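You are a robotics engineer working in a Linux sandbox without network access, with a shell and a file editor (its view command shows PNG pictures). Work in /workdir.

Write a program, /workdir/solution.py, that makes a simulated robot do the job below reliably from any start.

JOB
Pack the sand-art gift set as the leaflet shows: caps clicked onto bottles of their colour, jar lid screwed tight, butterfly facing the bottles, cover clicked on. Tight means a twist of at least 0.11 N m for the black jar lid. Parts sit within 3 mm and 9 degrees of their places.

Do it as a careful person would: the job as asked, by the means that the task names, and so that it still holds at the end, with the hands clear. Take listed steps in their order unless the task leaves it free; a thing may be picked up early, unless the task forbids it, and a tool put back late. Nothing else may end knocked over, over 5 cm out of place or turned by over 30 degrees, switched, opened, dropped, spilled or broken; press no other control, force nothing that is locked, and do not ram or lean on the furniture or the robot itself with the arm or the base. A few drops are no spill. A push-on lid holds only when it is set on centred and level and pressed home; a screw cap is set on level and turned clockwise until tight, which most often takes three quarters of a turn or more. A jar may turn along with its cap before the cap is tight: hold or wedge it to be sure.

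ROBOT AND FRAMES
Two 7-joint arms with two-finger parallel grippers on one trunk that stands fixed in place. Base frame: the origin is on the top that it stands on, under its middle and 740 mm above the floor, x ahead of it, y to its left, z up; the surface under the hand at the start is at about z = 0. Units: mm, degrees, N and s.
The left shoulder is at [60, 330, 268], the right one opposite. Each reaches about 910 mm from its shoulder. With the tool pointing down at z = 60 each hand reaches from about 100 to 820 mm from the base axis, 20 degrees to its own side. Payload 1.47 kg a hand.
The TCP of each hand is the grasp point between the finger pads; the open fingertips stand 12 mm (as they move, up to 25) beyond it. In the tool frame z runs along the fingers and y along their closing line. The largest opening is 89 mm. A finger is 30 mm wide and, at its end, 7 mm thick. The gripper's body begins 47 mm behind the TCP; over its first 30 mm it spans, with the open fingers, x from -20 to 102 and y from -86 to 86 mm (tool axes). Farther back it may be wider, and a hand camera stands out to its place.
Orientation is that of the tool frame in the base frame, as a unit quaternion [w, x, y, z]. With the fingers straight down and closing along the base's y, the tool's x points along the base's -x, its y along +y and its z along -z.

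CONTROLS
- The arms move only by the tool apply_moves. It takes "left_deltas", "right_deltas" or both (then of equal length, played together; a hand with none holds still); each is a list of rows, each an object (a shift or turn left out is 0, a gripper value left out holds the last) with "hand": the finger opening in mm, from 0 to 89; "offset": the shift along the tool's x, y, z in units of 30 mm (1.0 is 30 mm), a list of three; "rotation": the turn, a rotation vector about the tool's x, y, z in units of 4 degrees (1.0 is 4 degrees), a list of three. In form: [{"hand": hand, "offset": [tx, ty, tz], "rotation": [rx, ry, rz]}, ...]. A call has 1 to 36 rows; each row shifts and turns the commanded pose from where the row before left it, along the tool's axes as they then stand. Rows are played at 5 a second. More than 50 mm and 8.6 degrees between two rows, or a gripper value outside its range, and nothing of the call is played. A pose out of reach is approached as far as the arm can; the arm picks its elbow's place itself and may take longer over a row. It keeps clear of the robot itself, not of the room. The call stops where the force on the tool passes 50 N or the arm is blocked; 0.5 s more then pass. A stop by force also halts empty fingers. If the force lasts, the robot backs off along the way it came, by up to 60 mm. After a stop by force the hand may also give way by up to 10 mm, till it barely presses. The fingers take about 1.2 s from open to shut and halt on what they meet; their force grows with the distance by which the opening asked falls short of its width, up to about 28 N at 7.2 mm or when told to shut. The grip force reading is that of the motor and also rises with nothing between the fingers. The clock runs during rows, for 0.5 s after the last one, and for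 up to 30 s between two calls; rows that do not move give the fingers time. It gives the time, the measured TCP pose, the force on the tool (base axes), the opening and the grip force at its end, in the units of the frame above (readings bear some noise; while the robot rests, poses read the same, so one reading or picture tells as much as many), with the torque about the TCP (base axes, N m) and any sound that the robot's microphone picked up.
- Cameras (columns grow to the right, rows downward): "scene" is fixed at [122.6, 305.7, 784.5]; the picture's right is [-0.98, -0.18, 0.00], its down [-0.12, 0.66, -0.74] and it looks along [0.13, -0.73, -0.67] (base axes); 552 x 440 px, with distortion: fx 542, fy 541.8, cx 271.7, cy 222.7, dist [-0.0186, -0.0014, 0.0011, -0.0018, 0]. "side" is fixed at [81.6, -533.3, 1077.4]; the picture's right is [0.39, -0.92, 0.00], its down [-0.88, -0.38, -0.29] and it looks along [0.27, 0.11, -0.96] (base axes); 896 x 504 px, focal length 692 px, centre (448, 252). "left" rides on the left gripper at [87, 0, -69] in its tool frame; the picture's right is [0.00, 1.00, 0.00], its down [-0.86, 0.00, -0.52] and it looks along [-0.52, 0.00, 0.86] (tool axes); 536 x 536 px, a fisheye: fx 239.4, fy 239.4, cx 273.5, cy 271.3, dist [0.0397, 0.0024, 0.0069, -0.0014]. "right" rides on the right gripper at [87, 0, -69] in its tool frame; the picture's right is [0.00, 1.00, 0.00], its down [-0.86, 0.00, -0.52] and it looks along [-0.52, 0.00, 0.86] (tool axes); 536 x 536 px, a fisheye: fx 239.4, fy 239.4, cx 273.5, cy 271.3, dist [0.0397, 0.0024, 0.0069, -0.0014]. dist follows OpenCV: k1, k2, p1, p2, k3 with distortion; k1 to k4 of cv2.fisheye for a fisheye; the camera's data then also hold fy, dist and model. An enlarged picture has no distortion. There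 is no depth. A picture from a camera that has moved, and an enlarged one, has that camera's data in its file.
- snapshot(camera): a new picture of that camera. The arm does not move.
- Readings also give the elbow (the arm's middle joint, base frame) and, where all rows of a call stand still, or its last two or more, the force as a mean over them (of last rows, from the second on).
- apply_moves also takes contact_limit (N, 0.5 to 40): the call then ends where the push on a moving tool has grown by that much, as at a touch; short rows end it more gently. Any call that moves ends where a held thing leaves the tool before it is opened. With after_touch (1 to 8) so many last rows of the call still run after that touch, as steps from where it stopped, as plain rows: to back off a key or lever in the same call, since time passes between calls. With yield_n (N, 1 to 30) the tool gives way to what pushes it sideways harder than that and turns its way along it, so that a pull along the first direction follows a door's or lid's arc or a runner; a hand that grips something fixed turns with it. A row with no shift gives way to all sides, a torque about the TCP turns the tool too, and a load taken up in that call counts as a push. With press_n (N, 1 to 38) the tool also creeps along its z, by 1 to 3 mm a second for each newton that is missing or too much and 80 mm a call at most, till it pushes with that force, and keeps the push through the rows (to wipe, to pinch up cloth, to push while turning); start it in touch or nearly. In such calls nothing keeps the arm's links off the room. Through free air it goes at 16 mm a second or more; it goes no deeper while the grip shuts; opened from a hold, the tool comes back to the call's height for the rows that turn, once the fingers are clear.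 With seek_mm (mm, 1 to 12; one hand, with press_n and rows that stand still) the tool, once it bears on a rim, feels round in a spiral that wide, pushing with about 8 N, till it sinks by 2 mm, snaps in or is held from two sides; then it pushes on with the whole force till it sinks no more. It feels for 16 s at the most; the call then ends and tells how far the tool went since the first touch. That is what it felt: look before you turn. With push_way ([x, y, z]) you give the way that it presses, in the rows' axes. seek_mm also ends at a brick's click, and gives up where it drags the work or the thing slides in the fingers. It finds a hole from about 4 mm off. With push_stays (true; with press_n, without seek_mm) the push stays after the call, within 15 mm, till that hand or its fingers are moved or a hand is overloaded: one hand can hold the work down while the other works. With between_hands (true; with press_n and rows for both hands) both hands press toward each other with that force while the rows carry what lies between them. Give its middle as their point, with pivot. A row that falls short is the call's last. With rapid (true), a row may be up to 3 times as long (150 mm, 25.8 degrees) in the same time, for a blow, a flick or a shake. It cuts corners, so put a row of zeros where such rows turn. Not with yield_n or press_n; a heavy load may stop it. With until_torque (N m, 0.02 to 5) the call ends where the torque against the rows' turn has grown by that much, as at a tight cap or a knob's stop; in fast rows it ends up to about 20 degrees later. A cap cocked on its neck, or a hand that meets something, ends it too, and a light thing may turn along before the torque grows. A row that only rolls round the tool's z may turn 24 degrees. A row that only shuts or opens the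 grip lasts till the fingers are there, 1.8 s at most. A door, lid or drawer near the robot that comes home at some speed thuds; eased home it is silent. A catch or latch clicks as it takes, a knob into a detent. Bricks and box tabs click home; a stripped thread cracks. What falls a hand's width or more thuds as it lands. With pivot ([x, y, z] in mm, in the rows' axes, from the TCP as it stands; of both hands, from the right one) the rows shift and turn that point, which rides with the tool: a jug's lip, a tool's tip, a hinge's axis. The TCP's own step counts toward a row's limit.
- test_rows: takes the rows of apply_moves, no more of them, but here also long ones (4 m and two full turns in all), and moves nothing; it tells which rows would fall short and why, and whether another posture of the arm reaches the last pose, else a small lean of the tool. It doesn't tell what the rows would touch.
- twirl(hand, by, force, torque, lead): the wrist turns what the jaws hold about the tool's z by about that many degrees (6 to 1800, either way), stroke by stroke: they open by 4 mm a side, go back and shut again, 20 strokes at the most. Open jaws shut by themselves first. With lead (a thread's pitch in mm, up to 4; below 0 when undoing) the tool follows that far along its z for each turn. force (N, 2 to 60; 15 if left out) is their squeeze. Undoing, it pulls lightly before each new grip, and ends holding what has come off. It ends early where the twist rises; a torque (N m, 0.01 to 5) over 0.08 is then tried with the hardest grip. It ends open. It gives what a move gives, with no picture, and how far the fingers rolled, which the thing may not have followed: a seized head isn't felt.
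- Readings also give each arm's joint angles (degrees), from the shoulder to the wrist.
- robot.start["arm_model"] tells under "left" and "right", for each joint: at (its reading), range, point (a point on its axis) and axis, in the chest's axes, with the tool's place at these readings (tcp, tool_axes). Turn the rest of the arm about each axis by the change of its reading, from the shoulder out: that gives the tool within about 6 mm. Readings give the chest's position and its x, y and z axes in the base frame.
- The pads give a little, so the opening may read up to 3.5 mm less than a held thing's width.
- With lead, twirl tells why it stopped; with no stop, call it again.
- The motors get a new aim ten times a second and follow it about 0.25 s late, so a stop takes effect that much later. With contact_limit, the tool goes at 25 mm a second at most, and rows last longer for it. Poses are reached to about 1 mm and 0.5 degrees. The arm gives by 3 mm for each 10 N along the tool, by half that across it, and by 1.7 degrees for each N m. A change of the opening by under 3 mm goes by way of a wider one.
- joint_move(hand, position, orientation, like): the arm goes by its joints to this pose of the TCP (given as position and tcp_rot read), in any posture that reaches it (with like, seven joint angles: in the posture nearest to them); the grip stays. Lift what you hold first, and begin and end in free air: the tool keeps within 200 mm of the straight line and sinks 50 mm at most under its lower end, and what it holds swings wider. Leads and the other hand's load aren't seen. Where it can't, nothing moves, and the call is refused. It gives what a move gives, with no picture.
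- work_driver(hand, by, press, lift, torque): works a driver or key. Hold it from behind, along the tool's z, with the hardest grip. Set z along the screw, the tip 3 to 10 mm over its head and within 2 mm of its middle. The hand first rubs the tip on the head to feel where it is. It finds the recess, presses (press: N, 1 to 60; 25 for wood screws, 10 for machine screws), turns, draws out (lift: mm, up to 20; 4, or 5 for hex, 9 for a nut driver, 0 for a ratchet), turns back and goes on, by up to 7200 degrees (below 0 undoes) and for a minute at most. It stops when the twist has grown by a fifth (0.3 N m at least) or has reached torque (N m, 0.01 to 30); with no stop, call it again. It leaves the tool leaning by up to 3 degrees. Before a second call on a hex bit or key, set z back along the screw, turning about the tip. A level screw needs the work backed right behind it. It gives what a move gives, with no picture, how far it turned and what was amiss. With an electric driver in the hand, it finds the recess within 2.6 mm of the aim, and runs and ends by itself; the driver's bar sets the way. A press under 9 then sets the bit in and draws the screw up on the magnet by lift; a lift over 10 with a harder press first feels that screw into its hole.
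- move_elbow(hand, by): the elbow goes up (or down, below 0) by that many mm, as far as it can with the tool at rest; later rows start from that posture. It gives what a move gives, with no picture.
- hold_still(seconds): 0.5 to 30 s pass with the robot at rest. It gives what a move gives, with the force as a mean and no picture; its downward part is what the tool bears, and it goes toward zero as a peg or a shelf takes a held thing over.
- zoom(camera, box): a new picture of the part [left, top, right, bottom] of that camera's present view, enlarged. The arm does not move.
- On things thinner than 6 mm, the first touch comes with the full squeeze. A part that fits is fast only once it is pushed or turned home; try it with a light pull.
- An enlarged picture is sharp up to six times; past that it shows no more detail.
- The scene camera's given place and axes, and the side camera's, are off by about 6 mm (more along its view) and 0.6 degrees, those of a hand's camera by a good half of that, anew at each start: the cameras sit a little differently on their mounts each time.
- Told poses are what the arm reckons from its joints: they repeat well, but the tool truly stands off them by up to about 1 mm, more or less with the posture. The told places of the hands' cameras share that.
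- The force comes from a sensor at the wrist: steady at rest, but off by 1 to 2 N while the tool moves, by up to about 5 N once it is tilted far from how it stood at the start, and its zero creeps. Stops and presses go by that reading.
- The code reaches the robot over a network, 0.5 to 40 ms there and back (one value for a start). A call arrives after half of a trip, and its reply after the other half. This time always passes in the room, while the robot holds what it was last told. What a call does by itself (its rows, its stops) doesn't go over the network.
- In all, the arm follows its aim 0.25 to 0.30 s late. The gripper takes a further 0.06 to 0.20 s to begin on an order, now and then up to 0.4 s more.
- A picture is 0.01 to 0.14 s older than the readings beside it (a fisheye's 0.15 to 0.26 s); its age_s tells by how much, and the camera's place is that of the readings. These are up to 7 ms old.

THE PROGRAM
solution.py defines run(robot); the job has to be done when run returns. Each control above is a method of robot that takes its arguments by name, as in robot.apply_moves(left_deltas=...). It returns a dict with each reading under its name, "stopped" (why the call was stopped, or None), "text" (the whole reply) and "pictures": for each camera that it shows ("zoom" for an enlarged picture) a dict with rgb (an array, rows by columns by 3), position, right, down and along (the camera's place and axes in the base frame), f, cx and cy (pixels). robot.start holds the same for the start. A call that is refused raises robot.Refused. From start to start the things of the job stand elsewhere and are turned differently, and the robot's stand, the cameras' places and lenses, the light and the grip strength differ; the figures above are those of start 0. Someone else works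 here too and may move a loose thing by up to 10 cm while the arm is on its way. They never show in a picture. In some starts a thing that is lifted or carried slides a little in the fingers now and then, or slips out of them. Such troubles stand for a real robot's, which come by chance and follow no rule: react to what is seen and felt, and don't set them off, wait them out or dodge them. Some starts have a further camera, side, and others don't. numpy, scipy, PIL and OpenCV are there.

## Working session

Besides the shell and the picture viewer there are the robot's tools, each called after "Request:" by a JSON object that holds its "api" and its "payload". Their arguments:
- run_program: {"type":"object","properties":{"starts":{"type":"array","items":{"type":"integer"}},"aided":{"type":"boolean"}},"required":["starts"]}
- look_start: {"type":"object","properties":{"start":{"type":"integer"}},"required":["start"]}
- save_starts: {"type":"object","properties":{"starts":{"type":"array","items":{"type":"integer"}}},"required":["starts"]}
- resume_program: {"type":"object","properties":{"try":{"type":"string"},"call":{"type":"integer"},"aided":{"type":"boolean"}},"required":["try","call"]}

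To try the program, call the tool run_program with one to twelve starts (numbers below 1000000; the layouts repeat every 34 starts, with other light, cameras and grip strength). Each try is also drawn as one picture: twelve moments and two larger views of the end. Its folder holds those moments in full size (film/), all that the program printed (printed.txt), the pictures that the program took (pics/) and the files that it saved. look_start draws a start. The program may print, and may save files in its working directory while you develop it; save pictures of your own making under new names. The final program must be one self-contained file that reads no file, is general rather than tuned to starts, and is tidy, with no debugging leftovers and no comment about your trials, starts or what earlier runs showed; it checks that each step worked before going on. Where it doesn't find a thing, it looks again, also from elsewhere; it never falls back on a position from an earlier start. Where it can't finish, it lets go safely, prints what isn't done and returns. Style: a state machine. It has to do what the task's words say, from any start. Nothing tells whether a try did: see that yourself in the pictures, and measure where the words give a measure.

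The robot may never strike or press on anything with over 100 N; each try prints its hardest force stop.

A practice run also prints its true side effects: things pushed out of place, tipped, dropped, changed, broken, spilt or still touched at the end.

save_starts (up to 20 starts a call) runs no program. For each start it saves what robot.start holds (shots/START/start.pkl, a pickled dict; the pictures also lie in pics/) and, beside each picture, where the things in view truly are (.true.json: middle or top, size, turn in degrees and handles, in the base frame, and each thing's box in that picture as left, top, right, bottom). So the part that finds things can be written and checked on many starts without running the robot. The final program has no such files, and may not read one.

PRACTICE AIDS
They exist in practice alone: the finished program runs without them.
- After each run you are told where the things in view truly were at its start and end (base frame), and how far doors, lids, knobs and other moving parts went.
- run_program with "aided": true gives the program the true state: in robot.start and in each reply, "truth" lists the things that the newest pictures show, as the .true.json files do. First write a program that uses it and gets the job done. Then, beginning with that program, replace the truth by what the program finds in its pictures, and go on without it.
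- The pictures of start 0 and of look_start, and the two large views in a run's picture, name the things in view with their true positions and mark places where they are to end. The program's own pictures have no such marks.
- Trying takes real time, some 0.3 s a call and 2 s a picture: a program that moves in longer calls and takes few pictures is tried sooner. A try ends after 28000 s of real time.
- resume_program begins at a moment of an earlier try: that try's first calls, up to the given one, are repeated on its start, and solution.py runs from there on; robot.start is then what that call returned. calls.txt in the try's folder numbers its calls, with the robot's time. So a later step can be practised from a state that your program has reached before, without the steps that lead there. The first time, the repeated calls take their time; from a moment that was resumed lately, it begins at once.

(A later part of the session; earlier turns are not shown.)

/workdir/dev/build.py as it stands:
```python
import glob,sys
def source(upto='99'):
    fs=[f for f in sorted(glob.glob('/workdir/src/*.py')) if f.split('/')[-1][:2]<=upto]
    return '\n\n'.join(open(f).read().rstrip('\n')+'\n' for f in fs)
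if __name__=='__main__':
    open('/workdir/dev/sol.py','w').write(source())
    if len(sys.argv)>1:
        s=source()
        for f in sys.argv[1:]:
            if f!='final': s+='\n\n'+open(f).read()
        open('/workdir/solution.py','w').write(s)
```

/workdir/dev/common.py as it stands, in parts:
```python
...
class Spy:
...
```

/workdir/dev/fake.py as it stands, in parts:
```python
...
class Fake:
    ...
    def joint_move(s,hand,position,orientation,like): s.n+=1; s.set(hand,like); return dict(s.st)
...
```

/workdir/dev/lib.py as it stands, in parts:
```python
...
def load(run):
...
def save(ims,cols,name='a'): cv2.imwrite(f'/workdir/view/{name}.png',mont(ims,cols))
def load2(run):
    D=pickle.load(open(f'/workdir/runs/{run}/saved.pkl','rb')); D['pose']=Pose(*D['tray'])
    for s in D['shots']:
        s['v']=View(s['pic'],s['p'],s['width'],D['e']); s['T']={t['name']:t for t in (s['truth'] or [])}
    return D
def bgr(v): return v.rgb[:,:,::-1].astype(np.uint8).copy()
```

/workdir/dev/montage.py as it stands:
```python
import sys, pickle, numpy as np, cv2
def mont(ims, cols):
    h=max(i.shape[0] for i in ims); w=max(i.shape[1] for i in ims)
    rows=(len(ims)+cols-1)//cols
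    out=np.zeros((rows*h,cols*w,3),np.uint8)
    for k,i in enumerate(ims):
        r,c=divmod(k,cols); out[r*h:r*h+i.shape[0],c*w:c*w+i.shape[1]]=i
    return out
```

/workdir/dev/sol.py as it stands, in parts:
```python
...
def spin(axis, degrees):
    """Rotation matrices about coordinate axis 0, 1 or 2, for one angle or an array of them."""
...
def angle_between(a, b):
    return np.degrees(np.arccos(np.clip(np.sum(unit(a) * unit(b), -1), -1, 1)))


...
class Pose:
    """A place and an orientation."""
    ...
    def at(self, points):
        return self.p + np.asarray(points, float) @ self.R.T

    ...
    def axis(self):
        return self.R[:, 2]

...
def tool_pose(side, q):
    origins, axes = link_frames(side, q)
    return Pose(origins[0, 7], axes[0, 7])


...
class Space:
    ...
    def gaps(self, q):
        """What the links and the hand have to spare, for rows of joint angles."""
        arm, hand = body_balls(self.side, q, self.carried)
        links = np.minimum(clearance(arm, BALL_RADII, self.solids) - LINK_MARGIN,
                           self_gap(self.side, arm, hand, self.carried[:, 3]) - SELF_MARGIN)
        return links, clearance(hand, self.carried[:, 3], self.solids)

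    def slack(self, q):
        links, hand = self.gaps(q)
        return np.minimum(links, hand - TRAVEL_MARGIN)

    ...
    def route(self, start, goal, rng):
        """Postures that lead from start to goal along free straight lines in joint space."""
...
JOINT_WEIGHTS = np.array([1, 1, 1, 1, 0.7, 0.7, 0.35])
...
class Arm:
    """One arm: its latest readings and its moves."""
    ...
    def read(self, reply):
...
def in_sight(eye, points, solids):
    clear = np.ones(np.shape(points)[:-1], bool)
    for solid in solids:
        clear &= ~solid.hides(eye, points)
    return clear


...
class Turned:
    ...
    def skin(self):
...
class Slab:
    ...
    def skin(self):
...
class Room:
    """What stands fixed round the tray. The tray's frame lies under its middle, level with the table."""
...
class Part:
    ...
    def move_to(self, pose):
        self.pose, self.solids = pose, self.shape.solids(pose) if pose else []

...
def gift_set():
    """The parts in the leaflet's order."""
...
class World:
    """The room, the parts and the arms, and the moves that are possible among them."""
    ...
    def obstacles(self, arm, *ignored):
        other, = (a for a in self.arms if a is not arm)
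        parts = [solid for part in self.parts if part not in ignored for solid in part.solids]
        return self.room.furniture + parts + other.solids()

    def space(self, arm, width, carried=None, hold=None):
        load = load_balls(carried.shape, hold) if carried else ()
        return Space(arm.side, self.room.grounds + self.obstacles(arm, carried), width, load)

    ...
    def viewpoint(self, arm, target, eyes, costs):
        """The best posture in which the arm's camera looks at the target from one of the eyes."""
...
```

Request:
{"api": "run_program", "payload": {"starts": [37,38,44,45,46,50,61,62,43,47], "aided": true}}

```text
start 37: the program ran to its end; ended at 136 s after 93 calls; force stops 0; side effects: none; picture: runs/019_start37/film.png
truly, at the start (base frame, mm): red sand bottle middle [154.0, -175.0, 14.0], turned 89.0 degrees; yellow sand bottle middle [562.0, -450.0, 27.0], turned 51.0 degrees; green sand bottle middle [416.0, -305.0, 39.0], turned 73.0 degrees; blue sand bottle middle [270.0, -222.0, 39.0], turned 145.0 degrees; pink sand bottle middle [558.0, -401.0, 27.0], turned 91.0 degrees; glitter jar middle [345.0, -453.0, 33.0], turned 0.0 degrees; orange funnel middle [219.0, 68.0, 34.0], turned -103.0 degrees; stick tube middle [237.0, -381.0, 46.0], turned 66.0 degrees; teal brush middle [271.0, -175.0, 47.0], turned -90.0 degrees; butterfly card pack middle [271.0, 95.0, 51.0], turned -90.0 degrees; red nozzle cap middle [301.0, -277.0, 25.0], turned 30.0 degrees; yellow nozzle cap middle [276.0, -427.0, 25.0], turned 141.0 degrees; green nozzle cap middle [228.0, -64.0, 25.0], turned 151.0 degrees; blue nozzle cap middle [429.0, -382.0, 25.0], turned 173.0 degrees; pink nozzle cap middle [511.0, -340.0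, 25.0], turned 90.0 degrees; black jar lid middle [197.0, -250.0, 14.0], turned 52.0 degrees
truly, at the end (base frame, mm): red sand bottle middle [154.0, -175.0, 14.0], turned 89.0 degrees; yellow sand bottle middle [562.0, -450.0, 27.0], turned 51.0 degrees; green sand bottle middle [416.0, -305.0, 39.0], turned 73.0 degrees; blue sand bottle middle [270.0, -222.0, 39.0], turned 145.0 degrees; pink sand bottle middle [558.0, -401.0, 27.0], turned 91.0 degrees; glitter jar middle [345.0, -453.0, 33.0], turned 0.0 degrees; orange funnel middle [219.0, 68.0, 34.0], turned -103.0 degrees; stick tube middle [237.0, -381.0, 46.0], turned 66.0 degrees; teal brush middle [271.0, -175.0, 47.0], turned -90.0 degrees; butterfly card pack middle [271.0, 95.0, 51.0], turned -90.0 degrees; red nozzle cap middle [301.0, -277.0, 25.0], turned 30.0 degrees; yellow nozzle cap middle [276.0, -427.0, 25.0], turned 141.0 degrees; green nozzle cap middle [228.0, -64.0, 25.0], turned 151.0 degrees; blue nozzle cap middle [429.0, -382.0, 25.0], turned 173.0 degrees; pink nozzle cap middle [511.0, -340.0, 25.0], turned 90.0 degrees; black jar lid middle [197.0, -250.0, 14.0], turned 52.0 degrees
cpu 13 13

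start 38: the program ran to its end; ended at 117 s after 84 calls; force stops 0; side effects: none; picture: runs/019_start38/film.png
truly, at the start (base frame, mm): red sand bottle middle [324.0, -500.0, 39.0], turned 83.0 degrees; yellow sand bottle middle [156.0, -468.0, 14.0], turned 83.0 degrees; green sand bottle middle [172.0, -304.0, 14.0], turned 96.0 degrees; blue sand bottle middle [295.0, -372.0, 39.0], turned 17.0 degrees; pink sand bottle middle [424.0, -346.0, 39.0], turned 1.0 degrees; glitter jar middle [537.0, -467.0, 21.0], turned -135.0 degrees; orange funnel middle [225.0, -141.0, 34.0], turned 2.0 degrees; stick tube middle [176.0, -236.0, 34.0], turned 120.0 degrees; teal brush middle [271.0, -225.0, 47.0], turned -90.0 degrees; butterfly card pack middle [271.0, 45.0, 51.0], turned -90.0 degrees; red nozzle cap middle [532.0, -526.0, 17.0], turned 78.0 degrees; yellow nozzle cap middle [407.0, -443.0, 25.0], turned 44.0 degrees; green nozzle cap middle [286.0, -293.0, 25.0], turned -170.0 degrees; blue nozzle cap middle [218.0, -374.0, 25.0], turned -113.0 degrees; pink nozzle cap middle [358.0, -409.0, 25.0], turned 151.0 degrees; black jar lid middle [273.0, -435.0, 18.0], turned -109.0 degrees
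truly, at the end (base frame, mm): red sand bottle middle [324.0, -500.0, 39.0], turned 83.0 degrees; yellow sand bottle middle [156.0, -468.0, 14.0], turned 83.0 degrees; green sand bottle middle [172.0, -304.0, 14.0], turned 96.0 degrees; blue sand bottle middle [295.0, -372.0, 39.0], turned 17.0 degrees; pink sand bottle middle [424.0, -346.0, 39.0], turned 1.0 degrees; glitter jar middle [537.0, -467.0, 21.0], turned -135.0 degrees; orange funnel middle [225.0, -141.0, 34.0], turned 2.0 degrees; stick tube middle [176.0, -236.0, 34.0], turned 120.0 degrees; teal brush middle [271.0, -225.0, 47.0], turned -90.0 degrees; butterfly card pack middle [271.0, 45.0, 51.0], turned -90.0 degrees; red nozzle cap middle [532.0, -526.0, 17.0], turned 78.0 degrees; yellow nozzle cap middle [407.0, -443.0, 25.0], turned 44.0 degrees; green nozzle cap middle [286.0, -293.0, 25.0], turned -170.0 degrees; blue nozzle cap middle [218.0, -374.0, 25.0], turned -113.0 degrees; pink nozzle cap middle [358.0, -409.0, 25.0], turned 151.0 degrees; black jar lid middle [273.0, -435.0, 18.0], turned -109.0 degrees
cpu 13 10

start 44: the program ran to its end; ended at 136 s after 93 calls; force stops 1, the hardest at 56 N; side effects: none; picture: runs/019_start44/film.png
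truly, at the start (base frame, mm): red sand bottle middle [557.0, -513.0, 14.0], turned 91.0 degrees; yellow sand bottle middle [554.0, -444.0, 27.0], turned 70.0 degrees; green sand bottle middle [421.0, -408.0, 39.0], turned -95.0 degrees; blue sand bottle middle [360.0, -422.0, 39.0], turned 142.0 degrees; pink sand bottle middle [270.0, -440.0, 39.0], turned -64.0 degrees; glitter jar middle [447.0, -517.0, 33.0], turned 25.0 degrees; orange funnel middle [184.0, -173.0, 14.0], turned 55.0 degrees; stick tube middle [176.0, -3.0, 34.0], turned -60.0 degrees; teal brush middle [271.0, -225.0, 47.0], turned -90.0 degrees; butterfly card pack middle [271.0, 45.0, 51.0], turned -90.0 degrees; red nozzle cap middle [227.0, -494.0, 25.0], turned -177.0 degrees; yellow nozzle cap middle [279.0, -302.0, 25.0], turned 140.0 degrees; green nozzle cap middle [190.0, -431.0, 13.0], turned 24.0 degrees; blue nozzle cap middle [184.0, -240.0, 13.0], turned 166.0 degrees; pink nozzle cap middle [182.0, -287.0, 13.0], turned 48.0 degrees; black jar lid middle [432.0, -353.0, 18.0], turned -87.0 degrees
truly, at the end (base frame, mm): red sand bottle middle [557.0, -513.0, 14.0], turned 91.0 degrees; yellow sand bottle middle [554.0, -444.0, 27.0], turned 70.0 degrees; green sand bottle middle [421.0, -408.0, 39.0], turned -95.0 degrees; blue sand bottle middle [360.0, -422.0, 39.0], turned 142.0 degrees; pink sand bottle middle [270.0, -440.0, 39.0], turned -64.0 degrees; glitter jar middle [447.0, -517.0, 33.0], turned 25.0 degrees; orange funnel middle [184.0, -173.0, 14.0], turned 55.0 degrees; stick tube middle [176.0, -3.0, 34.0], turned -60.0 degrees; teal brush middle [271.0, -225.0, 47.0], turned -90.0 degrees; butterfly card pack middle [271.0, 45.0, 51.0], turned -90.0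 degrees; red nozzle cap middle [227.0, -494.0, 25.0], turned -177.0 degrees; yellow nozzle cap middle [279.0, -302.0, 25.0], turned 140.0 degrees; green nozzle cap middle [190.0, -431.0, 13.0], turned 24.0 degrees; blue nozzle cap middle [184.0, -240.0, 13.0], turned 166.0 degrees; pink nozzle cap middle [182.0, -287.0, 13.0], turned 48.0 degrees; black jar lid middle [432.0, -353.0, 18.0], turned -87.0 degrees
red bottle the arm met something on its way
cpu 13 15

start 45: the program ran to its end; ended at 148 s after 106 calls; force stops 0; side effects: none; picture: runs/019_start45/film.png
truly, at the start (base frame, mm): red sand bottle middle [381.0, -466.0, 39.0], turned -142.0 degrees; yellow sand bottle middle [397.0, -528.0, 39.0], turned 110.0 degrees; green sand bottle middle [235.0, -131.0, 39.0], turned -50.0 degrees; blue sand bottle middle [251.0, -303.0, 39.0], turned 73.0 degrees; pink sand bottle middle [564.0, -528.0, 14.0], turned 91.0 degrees; glitter jar middle [182.0, -343.0, 21.0], turned 53.0 degrees; orange funnel middle [176.0, -166.0, 22.0], turned 84.0 degrees; stick tube middle [380.0, -418.0, 46.0], turned -85.0 degrees; teal brush middle [271.0, -225.0, 47.0], turned -90.0 degrees; butterfly card pack middle [271.0, 45.0, 51.0], turned -90.0 degrees; red nozzle cap middle [485.0, -363.0, 25.0], turned 90.0 degrees; yellow nozzle cap middle [190.0, -219.0, 13.0], turned 91.0 degrees; green nozzle cap middle [284.0, -193.0, 25.0], turned -176.0 degrees; blue nozzle cap middle [186.0, -540.0, 11.0], turned 115.0 degrees; pink nozzle cap middle [306.0, -376.0, 25.0], turned 48.0 degrees; black jar lid middle [200.0, -410.0, 16.0], turned 147.0 degrees
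truly, at the end (base frame, mm): red sand bottle middle [381.0, -466.0, 39.0], turned -142.0 degrees; yellow sand bottle middle [397.0, -528.0, 39.0], turned 110.0 degrees; green sand bottle middle [235.0, -131.0, 39.0], turned -50.0 degrees; blue sand bottle middle [251.0, -303.0, 39.0], turned 73.0 degrees; pink sand bottle middle [564.0, -528.0, 14.0], turned 91.0 degrees; glitter jar middle [182.0, -343.0, 21.0], turned 53.0 degrees; orange funnel middle [176.0, -166.0, 22.0], turned 84.0 degrees; stick tube middle [380.0, -418.0, 46.0], turned -85.0 degrees; teal brush middle [271.0, -225.0, 47.0], turned -90.0 degrees; butterfly card pack middle [271.0, 45.0, 51.0], turned -90.0 degrees; red nozzle cap middle [485.0, -363.0, 25.0], turned 90.0 degrees; yellow nozzle cap middle [190.0, -219.0, 13.0], turned 91.0 degrees; green nozzle cap middle [284.0, -193.0, 25.0], turned -176.0 degrees; blue nozzle cap middle [186.0, -540.0, 11.0], turned 115.0 degrees; pink nozzle cap middle [306.0, -376.0, 25.0], turned 48.0 degrees; black jar lid middle [200.0, -410.0, 16.0], turned 147.0 degrees
cpu 13 15

start 46: the program ran to its end; ended at 122 s after 89 calls; force stops 0; side effects: none; picture: runs/019_start46/film.png
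truly, at the start (base frame, mm): red sand bottle middle [217.0, -266.0, 39.0], turned -125.0 degrees; yellow sand bottle middle [570.0, -576.0, 27.0], turned -36.0 degrees; green sand bottle middle [210.0, -518.0, 39.0], turned -105.0 degrees; blue sand bottle middle [316.0, -546.0, 39.0], turned 173.0 degrees; pink sand bottle middle [155.0, -622.0, 14.0], turned 94.0 degrees; glitter jar middle [463.0, -473.0, 33.0], turned 101.0 degrees; orange funnel middle [166.0, -90.0, 22.0], turned -64.0 degrees; stick tube middle [312.0, -437.0, 46.0], turned 5.0 degrees; teal brush middle [271.0, -325.0, 47.0], turned -90.0 degrees; butterfly card pack middle [271.0, -55.0, 51.0], turned -90.0 degrees; red nozzle cap middle [252.0, -431.0, 25.0], turned 147.0 degrees; yellow nozzle cap middle [311.0, -234.0, 25.0], turned 174.0 degrees; green nozzle cap middle [175.0, -423.0, 11.0], turned 95.0 degrees; blue nozzle cap middle [180.0, -564.0, 13.0], turned 176.0 degrees; pink nozzle cap middle [423.0, -610.0, 25.0], turned 80.0 degrees; black jar lid middle [331.0, -600.0, 18.0], turned -90.0 degrees
truly, at the end (base frame, mm): red sand bottle middle [217.0, -266.0, 39.0], turned -125.0 degrees; yellow sand bottle middle [570.0, -576.0, 27.0], turned -36.0 degrees; green sand bottle middle [210.0, -518.0, 39.0], turned -105.0 degrees; blue sand bottle middle [316.0, -546.0, 39.0], turned 173.0 degrees; pink sand bottle middle [155.0, -622.0, 14.0], turned 94.0 degrees; glitter jar middle [463.0, -473.0, 33.0], turned 101.0 degrees; orange funnel middle [166.0, -90.0, 22.0], turned -64.0 degrees; stick tube middle [312.0, -437.0, 46.0], turned 5.0 degrees; teal brush middle [271.0, -325.0, 47.0], turned -90.0 degrees; butterfly card pack middle [271.0, -55.0, 51.0],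 turned -90.0 degrees; red nozzle cap middle [252.0, -431.0, 25.0], turned 147.0 degrees; yellow nozzle cap middle [311.0, -234.0, 25.0], turned 174.0 degrees; green nozzle cap middle [175.0, -423.0, 11.0], turned 95.0 degrees; pink nozzle cap middle [423.0, -610.0, 25.0], turned 80.0 degrees; black jar lid middle [331.0, -600.0, 18.0], turned -90.0 degrees; clear cover middle [411.0, -29.0, 64.0], turned -173.0 degrees
cpu 14 9

start 50: the program ran to its end; ended at 123 s after 91 calls; force stops 0; side effects: none; picture: runs/019_start50/film.png
truly, at the start (base frame, mm): red sand bottle middle [394.0, -489.0, 39.0], turned -8.0 degrees; yellow sand bottle middle [481.0, -525.0, 39.0], turned -146.0 degrees; green sand bottle middle [394.0, -422.0, 39.0], turned -112.0 degrees; blue sand bottle middle [231.0, -213.0, 39.0], turned -67.0 degrees; pink sand bottle middle [278.0, -278.0, 39.0], turned -105.0 degrees; glitter jar middle [473.0, -414.0, 33.0], turned -93.0 degrees; orange funnel middle [195.0, 60.0, 22.0], turned 71.0 degrees; stick tube middle [321.0, -436.0, 46.0], turned 161.0 degrees; teal brush middle [271.0, -225.0, 47.0], turned -90.0 degrees; butterfly card pack middle [271.0, 45.0, 51.0], turned -90.0 degrees; red nozzle cap middle [294.0, -521.0, 25.0], turned 8.0 degrees; yellow nozzle cap middle [281.0, -56.0, 25.0], turned 46.0 degrees; green nozzle cap middle [188.0, -437.0, 13.0], turned -29.0 degrees; blue nozzle cap middle [191.0, -379.0, 16.0], turned 77.0 degrees; pink nozzle cap middle [216.0, -306.0, 25.0], turned 166.0 degrees; black jar lid middle [549.0, -457.0, 6.0], turned -77.0 degrees
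truly, at the end (base frame, mm): red sand bottle middle [394.0, -489.0, 39.0], turned -8.0 degrees; yellow sand bottle middle [481.0, -525.0, 39.0], turned -146.0 degrees; green sand bottle middle [394.0, -422.0, 39.0], turned -112.0 degrees; blue sand bottle middle [231.0, -213.0, 39.0], turned -67.0 degrees; pink sand bottle middle [278.0, -278.0, 39.0], turned -105.0 degrees; glitter jar middle [473.0, -414.0, 33.0], turned -93.0 degrees; orange funnel middle [195.0, 60.0, 22.0], turned 71.0 degrees; stick tube middle [321.0, -436.0, 46.0], turned 161.0 degrees; teal brush middle [271.0, -225.0, 47.0], turned -90.0 degrees; butterfly card pack middle [271.0, 45.0, 51.0], turned -90.0 degrees; red nozzle cap middle [294.0, -521.0, 25.0], turned 8.0 degrees; yellow nozzle cap middle [281.0, -56.0, 25.0], turned 46.0 degrees; green nozzle cap middle [188.0, -437.0, 13.0], turned -29.0 degrees; blue nozzle cap middle [191.0, -379.0, 16.0], turned 77.0 degrees; pink nozzle cap middle [216.0, -306.0, 25.0], turned 166.0 degrees; black jar lid middle [549.0, -457.0, 6.0], turned -77.0 degrees
cpu 13 11

start 61: the program ran to its end; ended at 114 s after 84 calls; force stops 0; side effects: none; picture: runs/019_start61/film.png
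truly, at the start (base frame, mm): red sand bottle middle [383.0, -480.0, 39.0], turned -48.0 degrees; yellow sand bottle middle [382.0, -371.0, 39.0], turned -82.0 degrees; green sand bottle middle [186.0, -274.0, 27.0], turned 149.0 degrees; blue sand bottle middle [441.0, -498.0, 39.0], turned -65.0 degrees; pink sand bottle middle [276.0, -327.0, 39.0], turned 150.0 degrees; glitter jar middle [305.0, -434.0, 33.0], turned -91.0 degrees; orange funnel middle [221.0, -175.0, 34.0], turned 75.0 degrees; stick tube middle [196.0, -10.0, 34.0], turned 106.0 degrees; teal brush middle [271.0, -225.0, 47.0], turned -90.0 degrees; butterfly card pack middle [271.0, 45.0, 51.0], turned -90.0 degrees; red nozzle cap middle [501.0, -360.0, 25.0], turned -35.0 degrees; yellow nozzle cap middle [285.0, -280.0, 25.0], turned -5.0 degrees; green nozzle cap middle [171.0, -477.0, 9.0], turned -57.0 degrees; blue nozzle cap middle [275.0, -529.0, 25.0], turned 119.0 degrees; pink nozzle cap middle [547.0, -438.0, 13.0], turned 81.0 degrees; black jar lid middle [325.0, -512.0, 18.0], turned -173.0 degrees
truly, at the end (base frame, mm): red sand bottle middle [383.0, -480.0, 39.0], turned -48.0 degrees; yellow sand bottle middle [382.0, -371.0, 39.0], turned -82.0 degrees; green sand bottle middle [186.0, -274.0, 27.0], turned 149.0 degrees; blue sand bottle middle [441.0, -498.0, 39.0], turned -65.0 degrees; pink sand bottle middle [276.0, -327.0, 39.0], turned 150.0 degrees; glitter jar middle [305.0, -434.0, 33.0], turned -91.0 degrees; orange funnel middle [221.0, -175.0, 34.0], turned 75.0 degrees; stick tube middle [196.0, -10.0, 34.0], turned 106.0 degrees; teal brush middle [271.0, -225.0, 47.0], turned -90.0 degrees; butterfly card pack middle [271.0, 45.0, 51.0], turned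 -90.0 degrees; red nozzle cap middle [501.0, -360.0, 25.0], turned -35.0 degrees; yellow nozzle cap middle [285.0, -280.0, 25.0], turned -5.0 degrees; green nozzle cap middle [171.0, -477.0, 9.0], turned -57.0 degrees; blue nozzle cap middle [275.0, -529.0, 25.0], turned 119.0 degrees; pink nozzle cap middle [547.0, -438.0, 13.0], turned 81.0 degrees; black jar lid middle [325.0, -512.0, 18.0], turned -173.0 degrees
cpu 13 9

start 62: the program ran to its end; ended at 147 s after 102 calls; force stops 0; side effects: none; picture: runs/019_start62/film.png
truly, at the start (base frame, mm): red sand bottle middle [313.0, -450.0, 39.0], turned -85.0 degrees; yellow sand bottle middle [163.0, -339.0, 14.0], turned 90.0 degrees; green sand bottle middle [426.0, -523.0, 39.0], turned 105.0 degrees; blue sand bottle middle [488.0, -509.0, 39.0], turned 132.0 degrees; pink sand bottle middle [541.0, -469.0, 27.0], turned 132.0 degrees; glitter jar middle [316.0, -396.0, 33.0], turned 77.0 degrees; orange funnel middle [293.0, -292.0, 34.0], turned -3.0 degrees; stick tube middle [306.0, 0.0, 46.0], turned 163.0 degrees; teal brush middle [271.0, -225.0, 47.0], turned -90.0 degrees; butterfly card pack middle [271.0, 45.0, 51.0], turned -90.0 degrees; red nozzle cap middle [467.0, -431.0, 25.0], turned -130.0 degrees; yellow nozzle cap middle [187.0, -58.0, 11.0], turned -92.0 degrees; green nozzle cap middle [387.0, -368.0, 25.0], turned -64.0 degrees; blue nozzle cap middle [168.0, -265.0, 9.0], turned 103.0 degrees; pink nozzle cap middle [162.0, -391.0, 13.0], turned -98.0 degrees; black jar lid middle [383.0, -446.0, 18.0], turned 64.0 degrees
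truly, at the end (base frame, mm): red sand bottle middle [313.0, -450.0, 39.0], turned -85.0 degrees; yellow sand bottle middle [163.0, -339.0, 14.0], turned 90.0 degrees; green sand bottle middle [426.0, -523.0, 39.0], turned 105.0 degrees; blue sand bottle middle [488.0, -509.0, 39.0], turned 132.0 degrees; pink sand bottle middle [541.0, -469.0, 27.0], turned 132.0 degrees; glitter jar middle [316.0, -396.0, 33.0], turned 77.0 degrees; orange funnel middle [293.0, -292.0, 34.0], turned -3.0 degrees; stick tube middle [306.0, 0.0, 46.0], turned 163.0 degrees; teal brush middle [271.0, -225.0, 47.0], turned -90.0 degrees; butterfly card pack middle [271.0, 45.0, 51.0], turned -90.0 degrees; red nozzle cap middle [467.0, -431.0, 25.0], turned -130.0 degrees; yellow nozzle cap middle [187.0, -58.0, 11.0], turned -92.0 degrees; green nozzle cap middle [387.0, -368.0, 25.0], turned -64.0 degrees; blue nozzle cap middle [168.0, -265.0, 9.0], turned 103.0 degrees; pink nozzle cap middle [162.0, -391.0, 13.0], turned -98.0 degrees; black jar lid middle [383.0, -446.0, 18.0], turned 64.0 degrees
cpu 14 15

start 43: the program ran to its end; ended at 114 s after 79 calls; force stops 0; side effects: none; picture: runs/019_start43/film.png
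truly, at the start (base frame, mm): red sand bottle middle [302.0, -88.0, 39.0], turned 170.0 degrees; yellow sand bottle middle [550.0, -452.0, 27.0], turned -28.0 degrees; green sand bottle middle [261.0, -314.0, 39.0], turned -166.0 degrees; blue sand bottle middle [487.0, -332.0, 39.0], turned 16.0 degrees; pink sand bottle middle [312.0, -344.0, 39.0], turned -107.0 degrees; glitter jar middle [167.0, -336.0, 21.0], turned -60.0 degrees; orange funnel middle [397.0, -358.0, 34.0], turned 39.0 degrees; stick tube middle [172.0, 72.0, 9.0], turned 89.0 degrees; teal brush middle [271.0, -175.0, 47.0], turned -90.0 degrees; butterfly card pack middle [271.0, 95.0, 51.0], turned -90.0 degrees; red nozzle cap middle [176.0, -440.0, 13.0], turned -2.0 degrees; yellow nozzle cap middle [212.0, -402.0, 25.0], turned 9.0 degrees; green nozzle cap middle [166.0, -181.0, 13.0], turned 179.0 degrees; blue nozzle cap middle [176.0, -141.0, 13.0], turned -56.0 degrees; pink nozzle cap middle [188.0, -481.0, 13.0], turned 107.0 degrees; black jar lid middle [296.0, -467.0, 18.0], turned -57.0 degrees
truly, at the end (base frame, mm): red sand bottle middle [302.0, -88.0, 39.0], turned 170.0 degrees; yellow sand bottle middle [550.0, -452.0, 27.0], turned -28.0 degrees; green sand bottle middle [261.0, -314.0, 39.0], turned -166.0 degrees; blue sand bottle middle [487.0, -332.0, 39.0], turned 16.0 degrees; pink sand bottle middle [312.0, -344.0, 39.0], turned -107.0 degrees; glitter jar middle [167.0, -336.0, 21.0], turned -60.0 degrees; orange funnel middle [397.0, -358.0, 34.0], turned 39.0 degrees; stick tube middle [172.0, 72.0, 9.0], turned 89.0 degrees; teal brush middle [271.0, -175.0, 47.0], turned -90.0 degrees; butterfly card pack middle [271.0, 95.0, 51.0], turned -90.0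 degrees; red nozzle cap middle [176.0, -440.0, 13.0], turned -2.0 degrees; yellow nozzle cap middle [212.0, -402.0, 25.0], turned 9.0 degrees; green nozzle cap middle [166.0, -181.0, 13.0], turned 179.0 degrees; blue nozzle cap middle [176.0, -141.0, 13.0], turned -56.0 degrees; pink nozzle cap middle [188.0, -481.0, 13.0], turned 107.0 degrees; black jar lid middle [296.0, -467.0, 18.0], turned -57.0 degrees
cpu 13 10

start 47: the program ran to its end; ended at 133 s after 100 calls; force stops 0; side effects: none; picture: runs/019_start47/film.png
truly, at the start (base frame, mm): red sand bottle middle [223.0, -314.0, 39.0], turned -26.0 degrees; yellow sand bottle middle [234.0, -450.0, 39.0], turned -131.0 degrees; green sand bottle middle [365.0, -504.0, 39.0], turned 167.0 degrees; blue sand bottle middle [446.0, -475.0, 39.0], turned -5.0 degrees; pink sand bottle middle [315.0, -573.0, 39.0], turned 85.0 degrees; glitter jar middle [569.0, -588.0, 19.0], turned -89.0 degrees; orange funnel middle [298.0, -401.0, 34.0], turned 139.0 degrees; stick tube middle [210.0, -119.0, 46.0], turned -116.0 degrees; teal brush middle [271.0, -325.0, 47.0], turned -90.0 degrees; butterfly card pack middle [271.0, -55.0, 51.0], turned -90.0 degrees; red nozzle cap middle [489.0, -491.0, 25.0], turned 179.0 degrees; yellow nozzle cap middle [294.0, -217.0, 25.0], turned -101.0 degrees; green nozzle cap middle [209.0, -535.0, 25.0], turned 135.0 degrees; blue nozzle cap middle [181.0, -399.0, 13.0], turned -148.0 degrees; pink nozzle cap middle [175.0, -578.0, 13.0], turned 92.0 degrees; black jar lid middle [264.0, -550.0, 18.0], turned 82.0 degrees
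truly, at the end (base frame, mm): red sand bottle middle [223.0, -314.0, 39.0], turned -26.0 degrees; yellow sand bottle middle [234.0, -450.0, 39.0], turned -131.0 degrees; green sand bottle middle [365.0, -504.0, 39.0], turned 167.0 degrees; blue sand bottle middle [419.0, -548.0, 39.0], turned -8.0 degrees; pink sand bottle middle [315.0, -573.0, 39.0], turned 85.0 degrees; glitter jar middle [569.0, -588.0, 19.0], turned -89.0 degrees; orange funnel middle [298.0, -401.0, 34.0], turned 139.0 degrees; stick tube middle [210.0, -119.0, 46.0], turned -116.0 degrees; teal brush middle [271.0, -325.0, 47.0], turned -90.0 degrees; butterfly card pack middle [271.0, -55.0, 51.0], turned -90.0 degrees; red nozzle cap middle [489.0, -491.0, 25.0], turned 179.0 degrees; yellow nozzle cap middle [294.0, -217.0, 25.0], turned -101.0 degrees; green nozzle cap middle [209.0, -535.0, 25.0], turned 135.0 degrees; blue nozzle cap middle [181.0, -399.0, 13.0], turned -148.0 degrees; pink nozzle cap middle [175.0, -578.0, 13.0], turned 92.0 degrees; black jar lid middle [264.0, -550.0, 18.0], turned 82.0 degrees
cpu 13 13
```

```bash
cd /workdir/runs/019_start44 && ls . film | head -40; sed -n 36,52p calls.txt | cut -c1-420
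```

```text
.:
calls.txt
film
film.png
pics
printed.txt
saved.pkl
solution.py

film:
00_0s.png
01_14s.png
02_20s.png
03_32s.png
04_45s.png
05_70s.png
06_77s.png
07_94s.png
08_107s.png
09_121s.png
10_128s.png
11_136s.png
36 43.0 s snapshot
37 43.0 s zoom
38 44.5 s joint_move
39 45.5 s hold_still
40 45.5 s snapshot
41 62.3 s joint_move
42 63.9 s joint_move
43 65.3 s joint_move
44 66.3 s hold_still
45 66.3 s zoom
46 69.6 s joint_move
47 72.5 s joint_move
48 74.1 s joint_move
49 77.3 s joint_move
50 79.8 s joint_move
51 81.2 s joint_move
52 82.2 s hold_still
```

View /workdir/runs/019_start44/film.png

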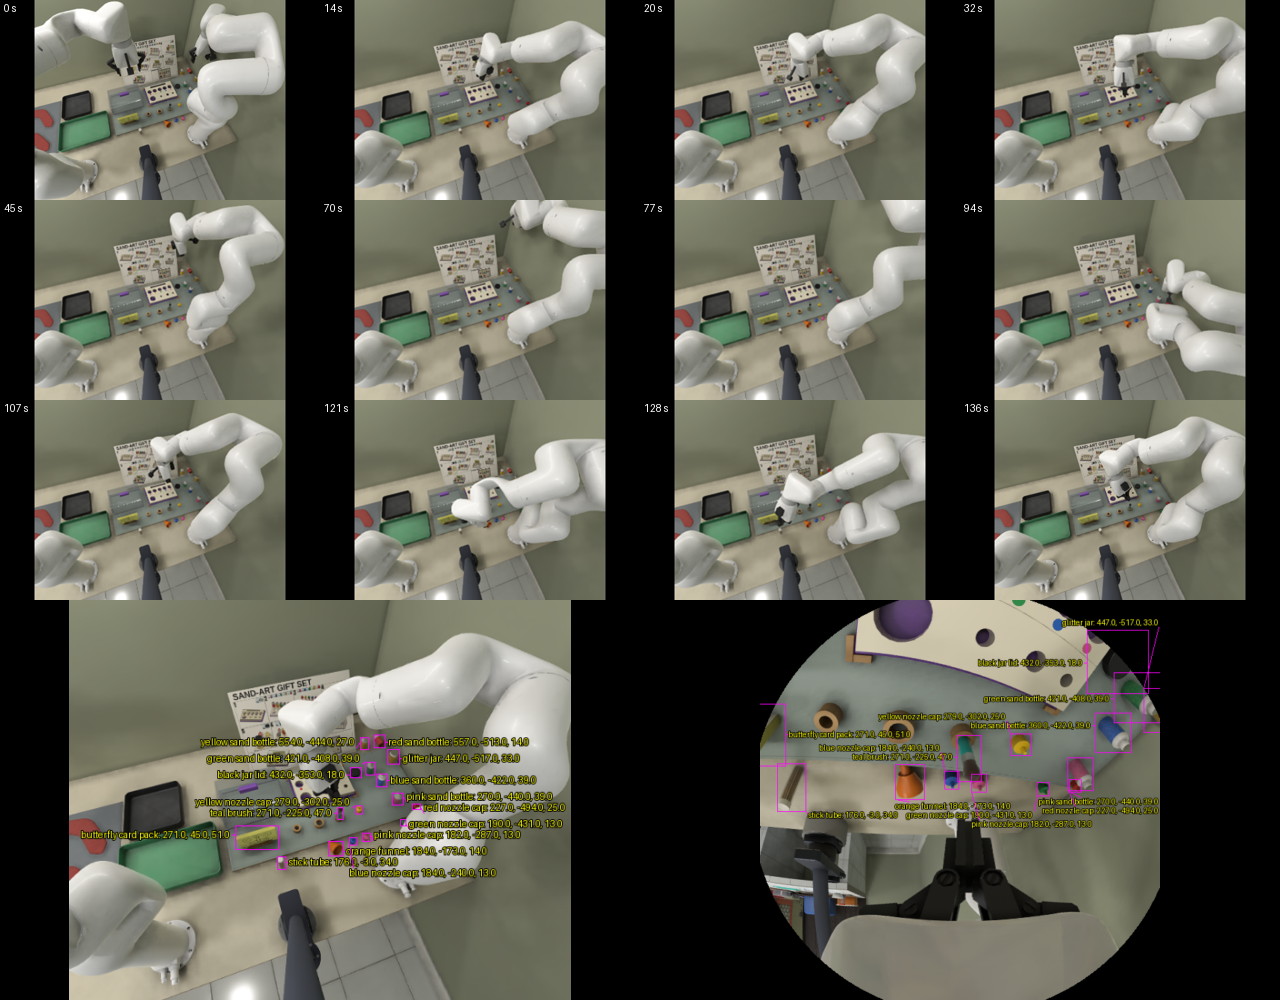

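```bash
cd /workdir && cat > solution.py <<'E'
def run(robot):
    s=robot.start
    print({k:v for k,v in s.items() if k.startswith('right') or k=='stopped'}, s['text'][:300])
E
ls runs/019_start44/pics | head -30 | tail -12
```

```text
025_right.json
025_right.png
026_zoom.json
026_zoom.png
029_right.json
029_right.png
033_right.json
033_right.png
034_zoom.json
034_zoom.png
039_right.json
039_right.png
```

Request:
{"api": "resume_program", "payload": {"try": "019_start44", "call": 46, "aided": true}}

```text
start 44: the program ran to its end; ended at 70 s after 0 calls; force stops 0; side effects: none; picture: runs/020_start44/film.png
truly, at the start (base frame, mm): red sand bottle middle [557.0, -513.0, 14.0], turned 91.0 degrees; yellow sand bottle middle [554.0, -444.0, 27.0], turned 70.0 degrees; green sand bottle middle [421.0, -408.0, 39.0], turned -95.0 degrees; blue sand bottle middle [360.0, -422.0, 39.0], turned 142.0 degrees; pink sand bottle middle [270.0, -440.0, 39.0], turned -64.0 degrees; glitter jar middle [447.0, -517.0, 33.0], turned 25.0 degrees; orange funnel middle [184.0, -173.0, 14.0], turned 55.0 degrees; stick tube middle [176.0, -3.0, 34.0], turned -60.0 degrees; teal brush middle [271.0, -225.0, 47.0], turned -90.0 degrees; butterfly card pack middle [271.0, 45.0, 51.0], turned -90.0 degrees; red nozzle cap middle [227.0, -494.0, 25.0], turned -177.0 degrees; yellow nozzle cap middle [279.0, -302.0, 25.0], turned 140.0 degrees; green nozzle cap middle [190.0, -431.0, 13.0], turned 24.0 degrees; blue nozzle cap middle [184.0, -240.0, 13.0], turned 166.0 degrees; pink nozzle cap middle [182.0, -287.0, 13.0], turned 48.0 degrees; black jar lid middle [432.0, -353.0, 18.0], turned -87.0 degrees
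truly, at the end (base frame, mm): red sand bottle middle [557.0, -513.0, 14.0], turned 91.0 degrees; yellow sand bottle middle [554.0, -444.0, 27.0], turned 70.0 degrees; green sand bottle middle [421.0, -408.0, 39.0], turned -95.0 degrees; blue sand bottle middle [360.0, -422.0, 39.0], turned 142.0 degrees; pink sand bottle middle [270.0, -440.0, 39.0], turned -64.0 degrees; glitter jar middle [447.0, -517.0, 33.0], turned 25.0 degrees; orange funnel middle [184.0, -173.0, 14.0], turned 55.0 degrees; stick tube middle [176.0, -3.0, 34.0], turned -60.0 degrees; teal brush middle [271.0, -225.0, 47.0], turned -90.0 degrees; butterfly card pack middle [271.0, 45.0, 51.0], turned -90.0 degrees; red nozzle cap middle [227.0, -494.0, 25.0], turned -177.0 degrees; yellow nozzle cap middle [279.0, -302.0, 25.0], turned 140.0 degrees; green nozzle cap middle [190.0, -431.0, 13.0], turned 24.0 degrees; blue nozzle cap middle [184.0, -240.0, 13.0], turned 166.0 degrees; pink nozzle cap middle [182.0, -287.0, 13.0], turned 48.0 degrees; black jar lid middle [432.0, -353.0, 18.0], turned -87.0 degrees
{'stopped': None, 'right_position': [584.3, -481.1, 392.6], 'right_tcp_rot': [0.357, 0.624, 0.688, 0.102], 'right_contact_force': [0.2, -0.2, -0.1], 'right_torque': [0.02, 0.01, 0.0], 'right_gripper_width': 0.0, 'right_grip_force': 20.3, 'right_joint angles': [5.0, -15.7, -17.8, 123.9, -26.6, 30.6, -91.6], 'right_elbow': [30.0, -348.8, 563.8]} time_s: 69.6
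left_position: [363.2, 632.1, 335.1]
left_tcp_rot: [-0.002, 0.707, -0.707, 0.001]
left_contact_force: [0.2, -0.1, 0.3]
left_torque: [0.01, 0.03, -0.01]
left_gripper_width: 88.8
left_grip_force: 0.0
left_joint angles: [-42.6, -10.1, -2.1, 110.3, -0.3, 79.6, -134.6]
left_elbow: [58.9, 330
```

```bash
cd /workdir && cat > dev/e12.py <<'E'
def run(robot):
    D=pickle.load(open('/workdir/runs/019_start44/saved.pkl','rb')); z=robot.start['pictures']['zoom']
    robot=Spy(robot); robot.start['pictures']=pickle.load(open('/workdir/shots/10/start.pkl','rb'))['pictures']
    L,R=Arm(robot,'left'),Arm(robot,'right'); R.mount_error=D['e']; W=World(Room(Pose(*D['tray'])),gift_set(),[L,R])
    for q in W.parts: q.move_to(Pose(*D['poses'][q.name]))
    part=W.parts[0]; shape, middle = part.shape, part.middle
    bearings, slopes = np.array(list(product(range(0, 360, 30), (20, 32, 44)))).T
    eyes = middle + (150 + shape.size) * (spin(2, bearings) @ spin(1, slopes))[..., 2]
    points, solids = part.pose.at(shape.skin.points[::5]), W.obstacles(R, part)
    costs = np.array([-200 * in_sight(eye, points, solids).mean() for eye in eyes]) - 1.5 * slopes
    costs += 3 * np.maximum(55 - angle_between(eyes - middle, np.array(z['position']) - middle), 0)
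    goal=W.viewpoint(R,middle,eyes,costs); sp=W.space(R,0); print(R.q,'->',goal)
    for g in sp.route(R.q,goal,R.rng):
        start=R.q
        for q in np.linspace(start, g, int(np.max(np.abs(g - start) * JOINT_WEIGHTS) / 55) + 2)[1:]:
            pose = tool_pose('right', q); q0=R.q
            R.read(robot.joint_move(hand='right', position=pose.p.tolist(), like=q.tolist(), orientation=np.roll(Rotation.from_matrix(pose.R).as_quat(), 1).tolist()))
            print(q.round(),R.q.round(),R.pose.p,R.force,R.stopped,np.round(sp.gaps(R.q)).ravel(),sp.slack(np.linspace(q0,q,20)).min().round())
            if R.stopped: print(R.text[-400:]); return
E
python3 dev/build.py dev/common.py dev/e12.py
```

```text
(no output)
```

Request:
{"api": "resume_program", "payload": {"try": "019_start44", "call": 45, "aided": true}}

```text
start 44: the program ran to its end; ended at 72 s after 3 calls; force stops 0; side effects: none; picture: runs/021_start44/film.png
truly, at the start (base frame, mm): red sand bottle middle [557.0, -513.0, 14.0], turned 91.0 degrees; yellow sand bottle middle [554.0, -444.0, 27.0], turned 70.0 degrees; green sand bottle middle [421.0, -408.0, 39.0], turned -95.0 degrees; blue sand bottle middle [360.0, -422.0, 39.0], turned 142.0 degrees; pink sand bottle middle [270.0, -440.0, 39.0], turned -64.0 degrees; glitter jar middle [447.0, -517.0, 33.0], turned 25.0 degrees; orange funnel middle [184.0, -173.0, 14.0], turned 55.0 degrees; stick tube middle [176.0, -3.0, 34.0], turned -60.0 degrees; teal brush middle [271.0, -225.0, 47.0], turned -90.0 degrees; butterfly card pack middle [271.0, 45.0, 51.0], turned -90.0 degrees; red nozzle cap middle [227.0, -494.0, 25.0], turned -177.0 degrees; yellow nozzle cap middle [279.0, -302.0, 25.0], turned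 140.0 degrees; green nozzle cap middle [190.0, -431.0, 13.0], turned 24.0 degrees; blue nozzle cap middle [184.0, -240.0, 13.0], turned 166.0 degrees; pink nozzle cap middle [182.0, -287.0, 13.0], turned 48.0 degrees; black jar lid middle [432.0, -353.0, 18.0], turned -87.0 degrees
truly, at the end (base frame, mm): red sand bottle middle [557.0, -513.0, 14.0], turned 91.0 degrees; yellow sand bottle middle [554.0, -444.0, 27.0], turned 70.0 degrees; green sand bottle middle [421.0, -408.0, 39.0], turned -95.0 degrees; blue sand bottle middle [360.0, -422.0, 39.0], turned 142.0 degrees; pink sand bottle middle [270.0, -440.0, 39.0], turned -64.0 degrees; glitter jar middle [447.0, -517.0, 33.0], turned 25.0 degrees; orange funnel middle [184.0, -173.0, 14.0], turned 55.0 degrees; stick tube middle [176.0, -3.0, 34.0], turned -60.0 degrees; teal brush middle [271.0, -225.0, 47.0], turned -90.0 degrees; butterfly card pack middle [271.0, 45.0, 51.0], turned -90.0 degrees; red nozzle cap middle [227.0, -494.0, 25.0], turned -177.0 degrees; yellow nozzle cap middle [279.0, -302.0, 25.0], turned 140.0 degrees; green nozzle cap middle [190.0, -431.0, 13.0], turned 24.0 degrees; blue nozzle cap middle [184.0, -240.0, 13.0], turned 166.0 degrees; pink nozzle cap middle [182.0, -287.0, 13.0], turned 48.0 degrees; black jar lid middle [432.0, -353.0, 18.0], turned -87.0 degrees
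[ 13.7  22.5 -24.  111.6 -25.9  50.3 -93.8] -> [ 10.95  21.47 -22.96 110.24 -12.61  58.54  -2.  ]
[ 29. -10. -27. 107. -33.  67. -28.] [ 29. -10. -27. 107. -33.  66. -29.] [ 561.8 -432.9  397.2] [-0.3 -0.3 -0.3] None [59. 94.] 4.0
[ -7.   7.  -5. 102.  -6.  81.   7.] [ -7.   6.  -5. 102.  -6.  80.   7.] [ 514.7 -448.   260.4] [ 0.  -0.2 -0.4] None [32. 50.] 32.0
[ 11.  21. -23. 110. -13.  59.  -2.] [ 10.  21. -22. 110. -13.  58.  -2.] [ 541.7 -480.4  118.2] [ 0.2 -0.2 -0.3] None [46. 30.] 14.0
```

```bash
cd /workdir && cat > solution.py <<'E'
def run(robot):
    s=robot.start
    print({k:v for k,v in s.items() if k.startswith('right') or k=='stopped'})
E
sed -n 46,66p runs/019_start44/calls.txt | tr '\n' ';'
```

```text
46 69.6 s joint_move;47 72.5 s joint_move;48 74.1 s joint_move;49 77.3 s joint_move;50 79.8 s joint_move;51 81.2 s joint_move;52 82.2 s hold_still;53 82.2 s zoom;54 85.2 s joint_move;55 86.2 s hold_still;56 86.2 s zoom;57 88.7 s joint_move;58 89.7 s hold_still;59 89.7 s zoom;60 93.6 s joint_move;61 94.6 s hold_still;62 94.6 s zoom;63 99.4 s joint_move;64 100.4 s hold_still;65 100.4 s zoom;66 102.5 s joint_move;
```

Request:
{"api": "resume_program", "payload": {"try": "019_start44", "call": 47, "aided": true}}

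```text
start 44: the program ran to its end; ended at 72 s after 0 calls; force stops 0; side effects: none; picture: runs/022_start44/film.png
truly, at the start (base frame, mm): red sand bottle middle [557.0, -513.0, 14.0], turned 91.0 degrees; yellow sand bottle middle [554.0, -444.0, 27.0], turned 70.0 degrees; green sand bottle middle [421.0, -408.0, 39.0], turned -95.0 degrees; blue sand bottle middle [360.0, -422.0, 39.0], turned 142.0 degrees; pink sand bottle middle [270.0, -440.0, 39.0], turned -64.0 degrees; glitter jar middle [447.0, -517.0, 33.0], turned 25.0 degrees; orange funnel middle [184.0, -173.0, 14.0], turned 55.0 degrees; stick tube middle [176.0, -3.0, 34.0], turned -60.0 degrees; teal brush middle [271.0, -225.0, 47.0], turned -90.0 degrees; butterfly card pack middle [271.0, 45.0, 51.0], turned -90.0 degrees; red nozzle cap middle [227.0, -494.0, 25.0], turned -177.0 degrees; yellow nozzle cap middle [279.0, -302.0, 25.0], turned 140.0 degrees; green nozzle cap middle [190.0, -431.0, 13.0], turned 24.0 degrees; blue nozzle cap middle [184.0, -240.0, 13.0], turned 166.0 degrees; pink nozzle cap middle [182.0, -287.0, 13.0], turned 48.0 degrees; black jar lid middle [432.0, -353.0, 18.0], turned -87.0 degrees
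truly, at the end (base frame, mm): red sand bottle middle [557.0, -513.0, 14.0], turned 91.0 degrees; yellow sand bottle middle [554.0, -444.0, 27.0], turned 70.0 degrees; green sand bottle middle [421.0, -408.0, 39.0], turned -95.0 degrees; blue sand bottle middle [360.0, -422.0, 39.0], turned 142.0 degrees; pink sand bottle middle [270.0, -440.0, 39.0], turned -64.0 degrees; glitter jar middle [447.0, -517.0, 33.0], turned 25.0 degrees; orange funnel middle [184.0, -173.0, 14.0], turned 55.0 degrees; stick tube middle [176.0, -3.0, 34.0], turned -60.0 degrees; teal brush middle [271.0, -225.0, 47.0], turned -90.0 degrees; butterfly card pack middle [271.0, 45.0, 51.0], turned -90.0 degrees; red nozzle cap middle [227.0, -494.0, 25.0], turned -177.0 degrees; yellow nozzle cap middle [279.0, -302.0, 25.0], turned 140.0 degrees; green nozzle cap middle [190.0, -431.0, 13.0], turned 24.0 degrees; blue nozzle cap middle [184.0, -240.0, 13.0], turned 166.0 degrees; pink nozzle cap middle [182.0, -287.0, 13.0], turned 48.0 degrees; black jar lid middle [432.0, -353.0, 18.0], turned -87.0 degrees
{'stopped': None, 'right_position': [420.1, -449.5, 659.4], 'right_tcp_rot': [0.602, 0.504, 0.524, 0.33], 'right_contact_force': [-0.1, -0.6, -0.3], 'right_torque': [-0.02, -0.05, 0.07], 'right_gripper_width': 0.0, 'right_grip_force': 20.3, 'right_joint angles': [-48.5, -38.0, 0.8, 108.4, -121.6, -39.3, 19.6], 'right_elbow': [-32.0, -224.8, 530.8]}
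```

Request:
{"api": "resume_program", "payload": {"try": "019_start44", "call": 49, "aided": true}}

```text
start 44: the program ran to its end; ended at 77 s after 0 calls; force stops 1, the hardest at 56 N; side effects: none; picture: runs/023_start44/film.png
truly, at the start (base frame, mm): red sand bottle middle [557.0, -513.0, 14.0], turned 91.0 degrees; yellow sand bottle middle [554.0, -444.0, 27.0], turned 70.0 degrees; green sand bottle middle [421.0, -408.0, 39.0], turned -95.0 degrees; blue sand bottle middle [360.0, -422.0, 39.0], turned 142.0 degrees; pink sand bottle middle [270.0, -440.0, 39.0], turned -64.0 degrees; glitter jar middle [447.0, -517.0, 33.0], turned 25.0 degrees; orange funnel middle [184.0, -173.0, 14.0], turned 55.0 degrees; stick tube middle [176.0, -3.0, 34.0], turned -60.0 degrees; teal brush middle [271.0, -225.0, 47.0], turned -90.0 degrees; butterfly card pack middle [271.0, 45.0, 51.0], turned -90.0 degrees; red nozzle cap middle [227.0, -494.0, 25.0], turned -177.0 degrees; yellow nozzle cap middle [279.0, -302.0, 25.0], turned 140.0 degrees; green nozzle cap middle [190.0, -431.0, 13.0], turned 24.0 degrees; blue nozzle cap middle [184.0, -240.0, 13.0], turned 166.0 degrees; pink nozzle cap middle [182.0, -287.0, 13.0], turned 48.0 degrees; black jar lid middle [432.0, -353.0, 18.0], turned -87.0 degrees
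truly, at the end (base frame, mm): red sand bottle middle [557.0, -513.0, 14.0], turned 91.0 degrees; yellow sand bottle middle [554.0, -444.0, 27.0], turned 70.0 degrees; green sand bottle middle [421.0, -408.0, 39.0], turned -95.0 degrees; blue sand bottle middle [360.0, -422.0, 39.0], turned 142.0 degrees; pink sand bottle middle [270.0, -440.0, 39.0], turned -64.0 degrees; glitter jar middle [447.0, -517.0, 33.0], turned 25.0 degrees; orange funnel middle [184.0, -173.0, 14.0], turned 55.0 degrees; stick tube middle [176.0, -3.0, 34.0], turned -60.0 degrees; teal brush middle [271.0, -225.0, 47.0], turned -90.0 degrees; butterfly card pack middle [271.0, 45.0, 51.0], turned -90.0 degrees; red nozzle cap middle [227.0, -494.0, 25.0], turned -177.0 degrees; yellow nozzle cap middle [279.0, -302.0, 25.0], turned 140.0 degrees; green nozzle cap middle [190.0, -431.0, 13.0], turned 24.0 degrees; blue nozzle cap middle [184.0, -240.0, 13.0], turned 166.0 degrees; pink nozzle cap middle [182.0, -287.0, 13.0], turned 48.0 degrees; black jar lid middle [432.0, -353.0, 18.0], turned -87.0 degrees
{'stopped': None, 'right_position': [618.7, -426.6, 781.7], 'right_tcp_rot': [0.565, 0.576, 0.25, 0.535], 'right_contact_force': [0.4, -1.0, -0.5], 'right_torque': [-0.06, -0.07, 0.1], 'right_gripper_width': 0.0, 'right_grip_force': 0.1, 'right_joint angles': [0.1, -10.0, -10.8, 86.4, -87.5, 11.8, 12.8], 'right_elbow': [60.0, -339.8, 565.8]}
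```

```bash
cd /workdir/dev && python3 - <<'E'
from lib import *
import glob
ims=[cv2.resize(cv2.imread(f),(500,400)) for f in ['/workdir/shots/10/pics/000_scene.png','/workdir/runs/019_start44/film/05_70s.png','/workdir/runs/019_start44/film/06_77s.png']+glob.glob('/workdir/shots/10/pics/000_side.png')]
D=load2('019_start44')
vs=sorted([s['v'] for s in D['shots'] if s['tag']=='survey'],key=lambda v:-v.pose.axis[0])[:2]
save(ims+[cv2.resize(bgr(v),(400,400)) for v in vs],3)
E
```

```text
(no output)
```

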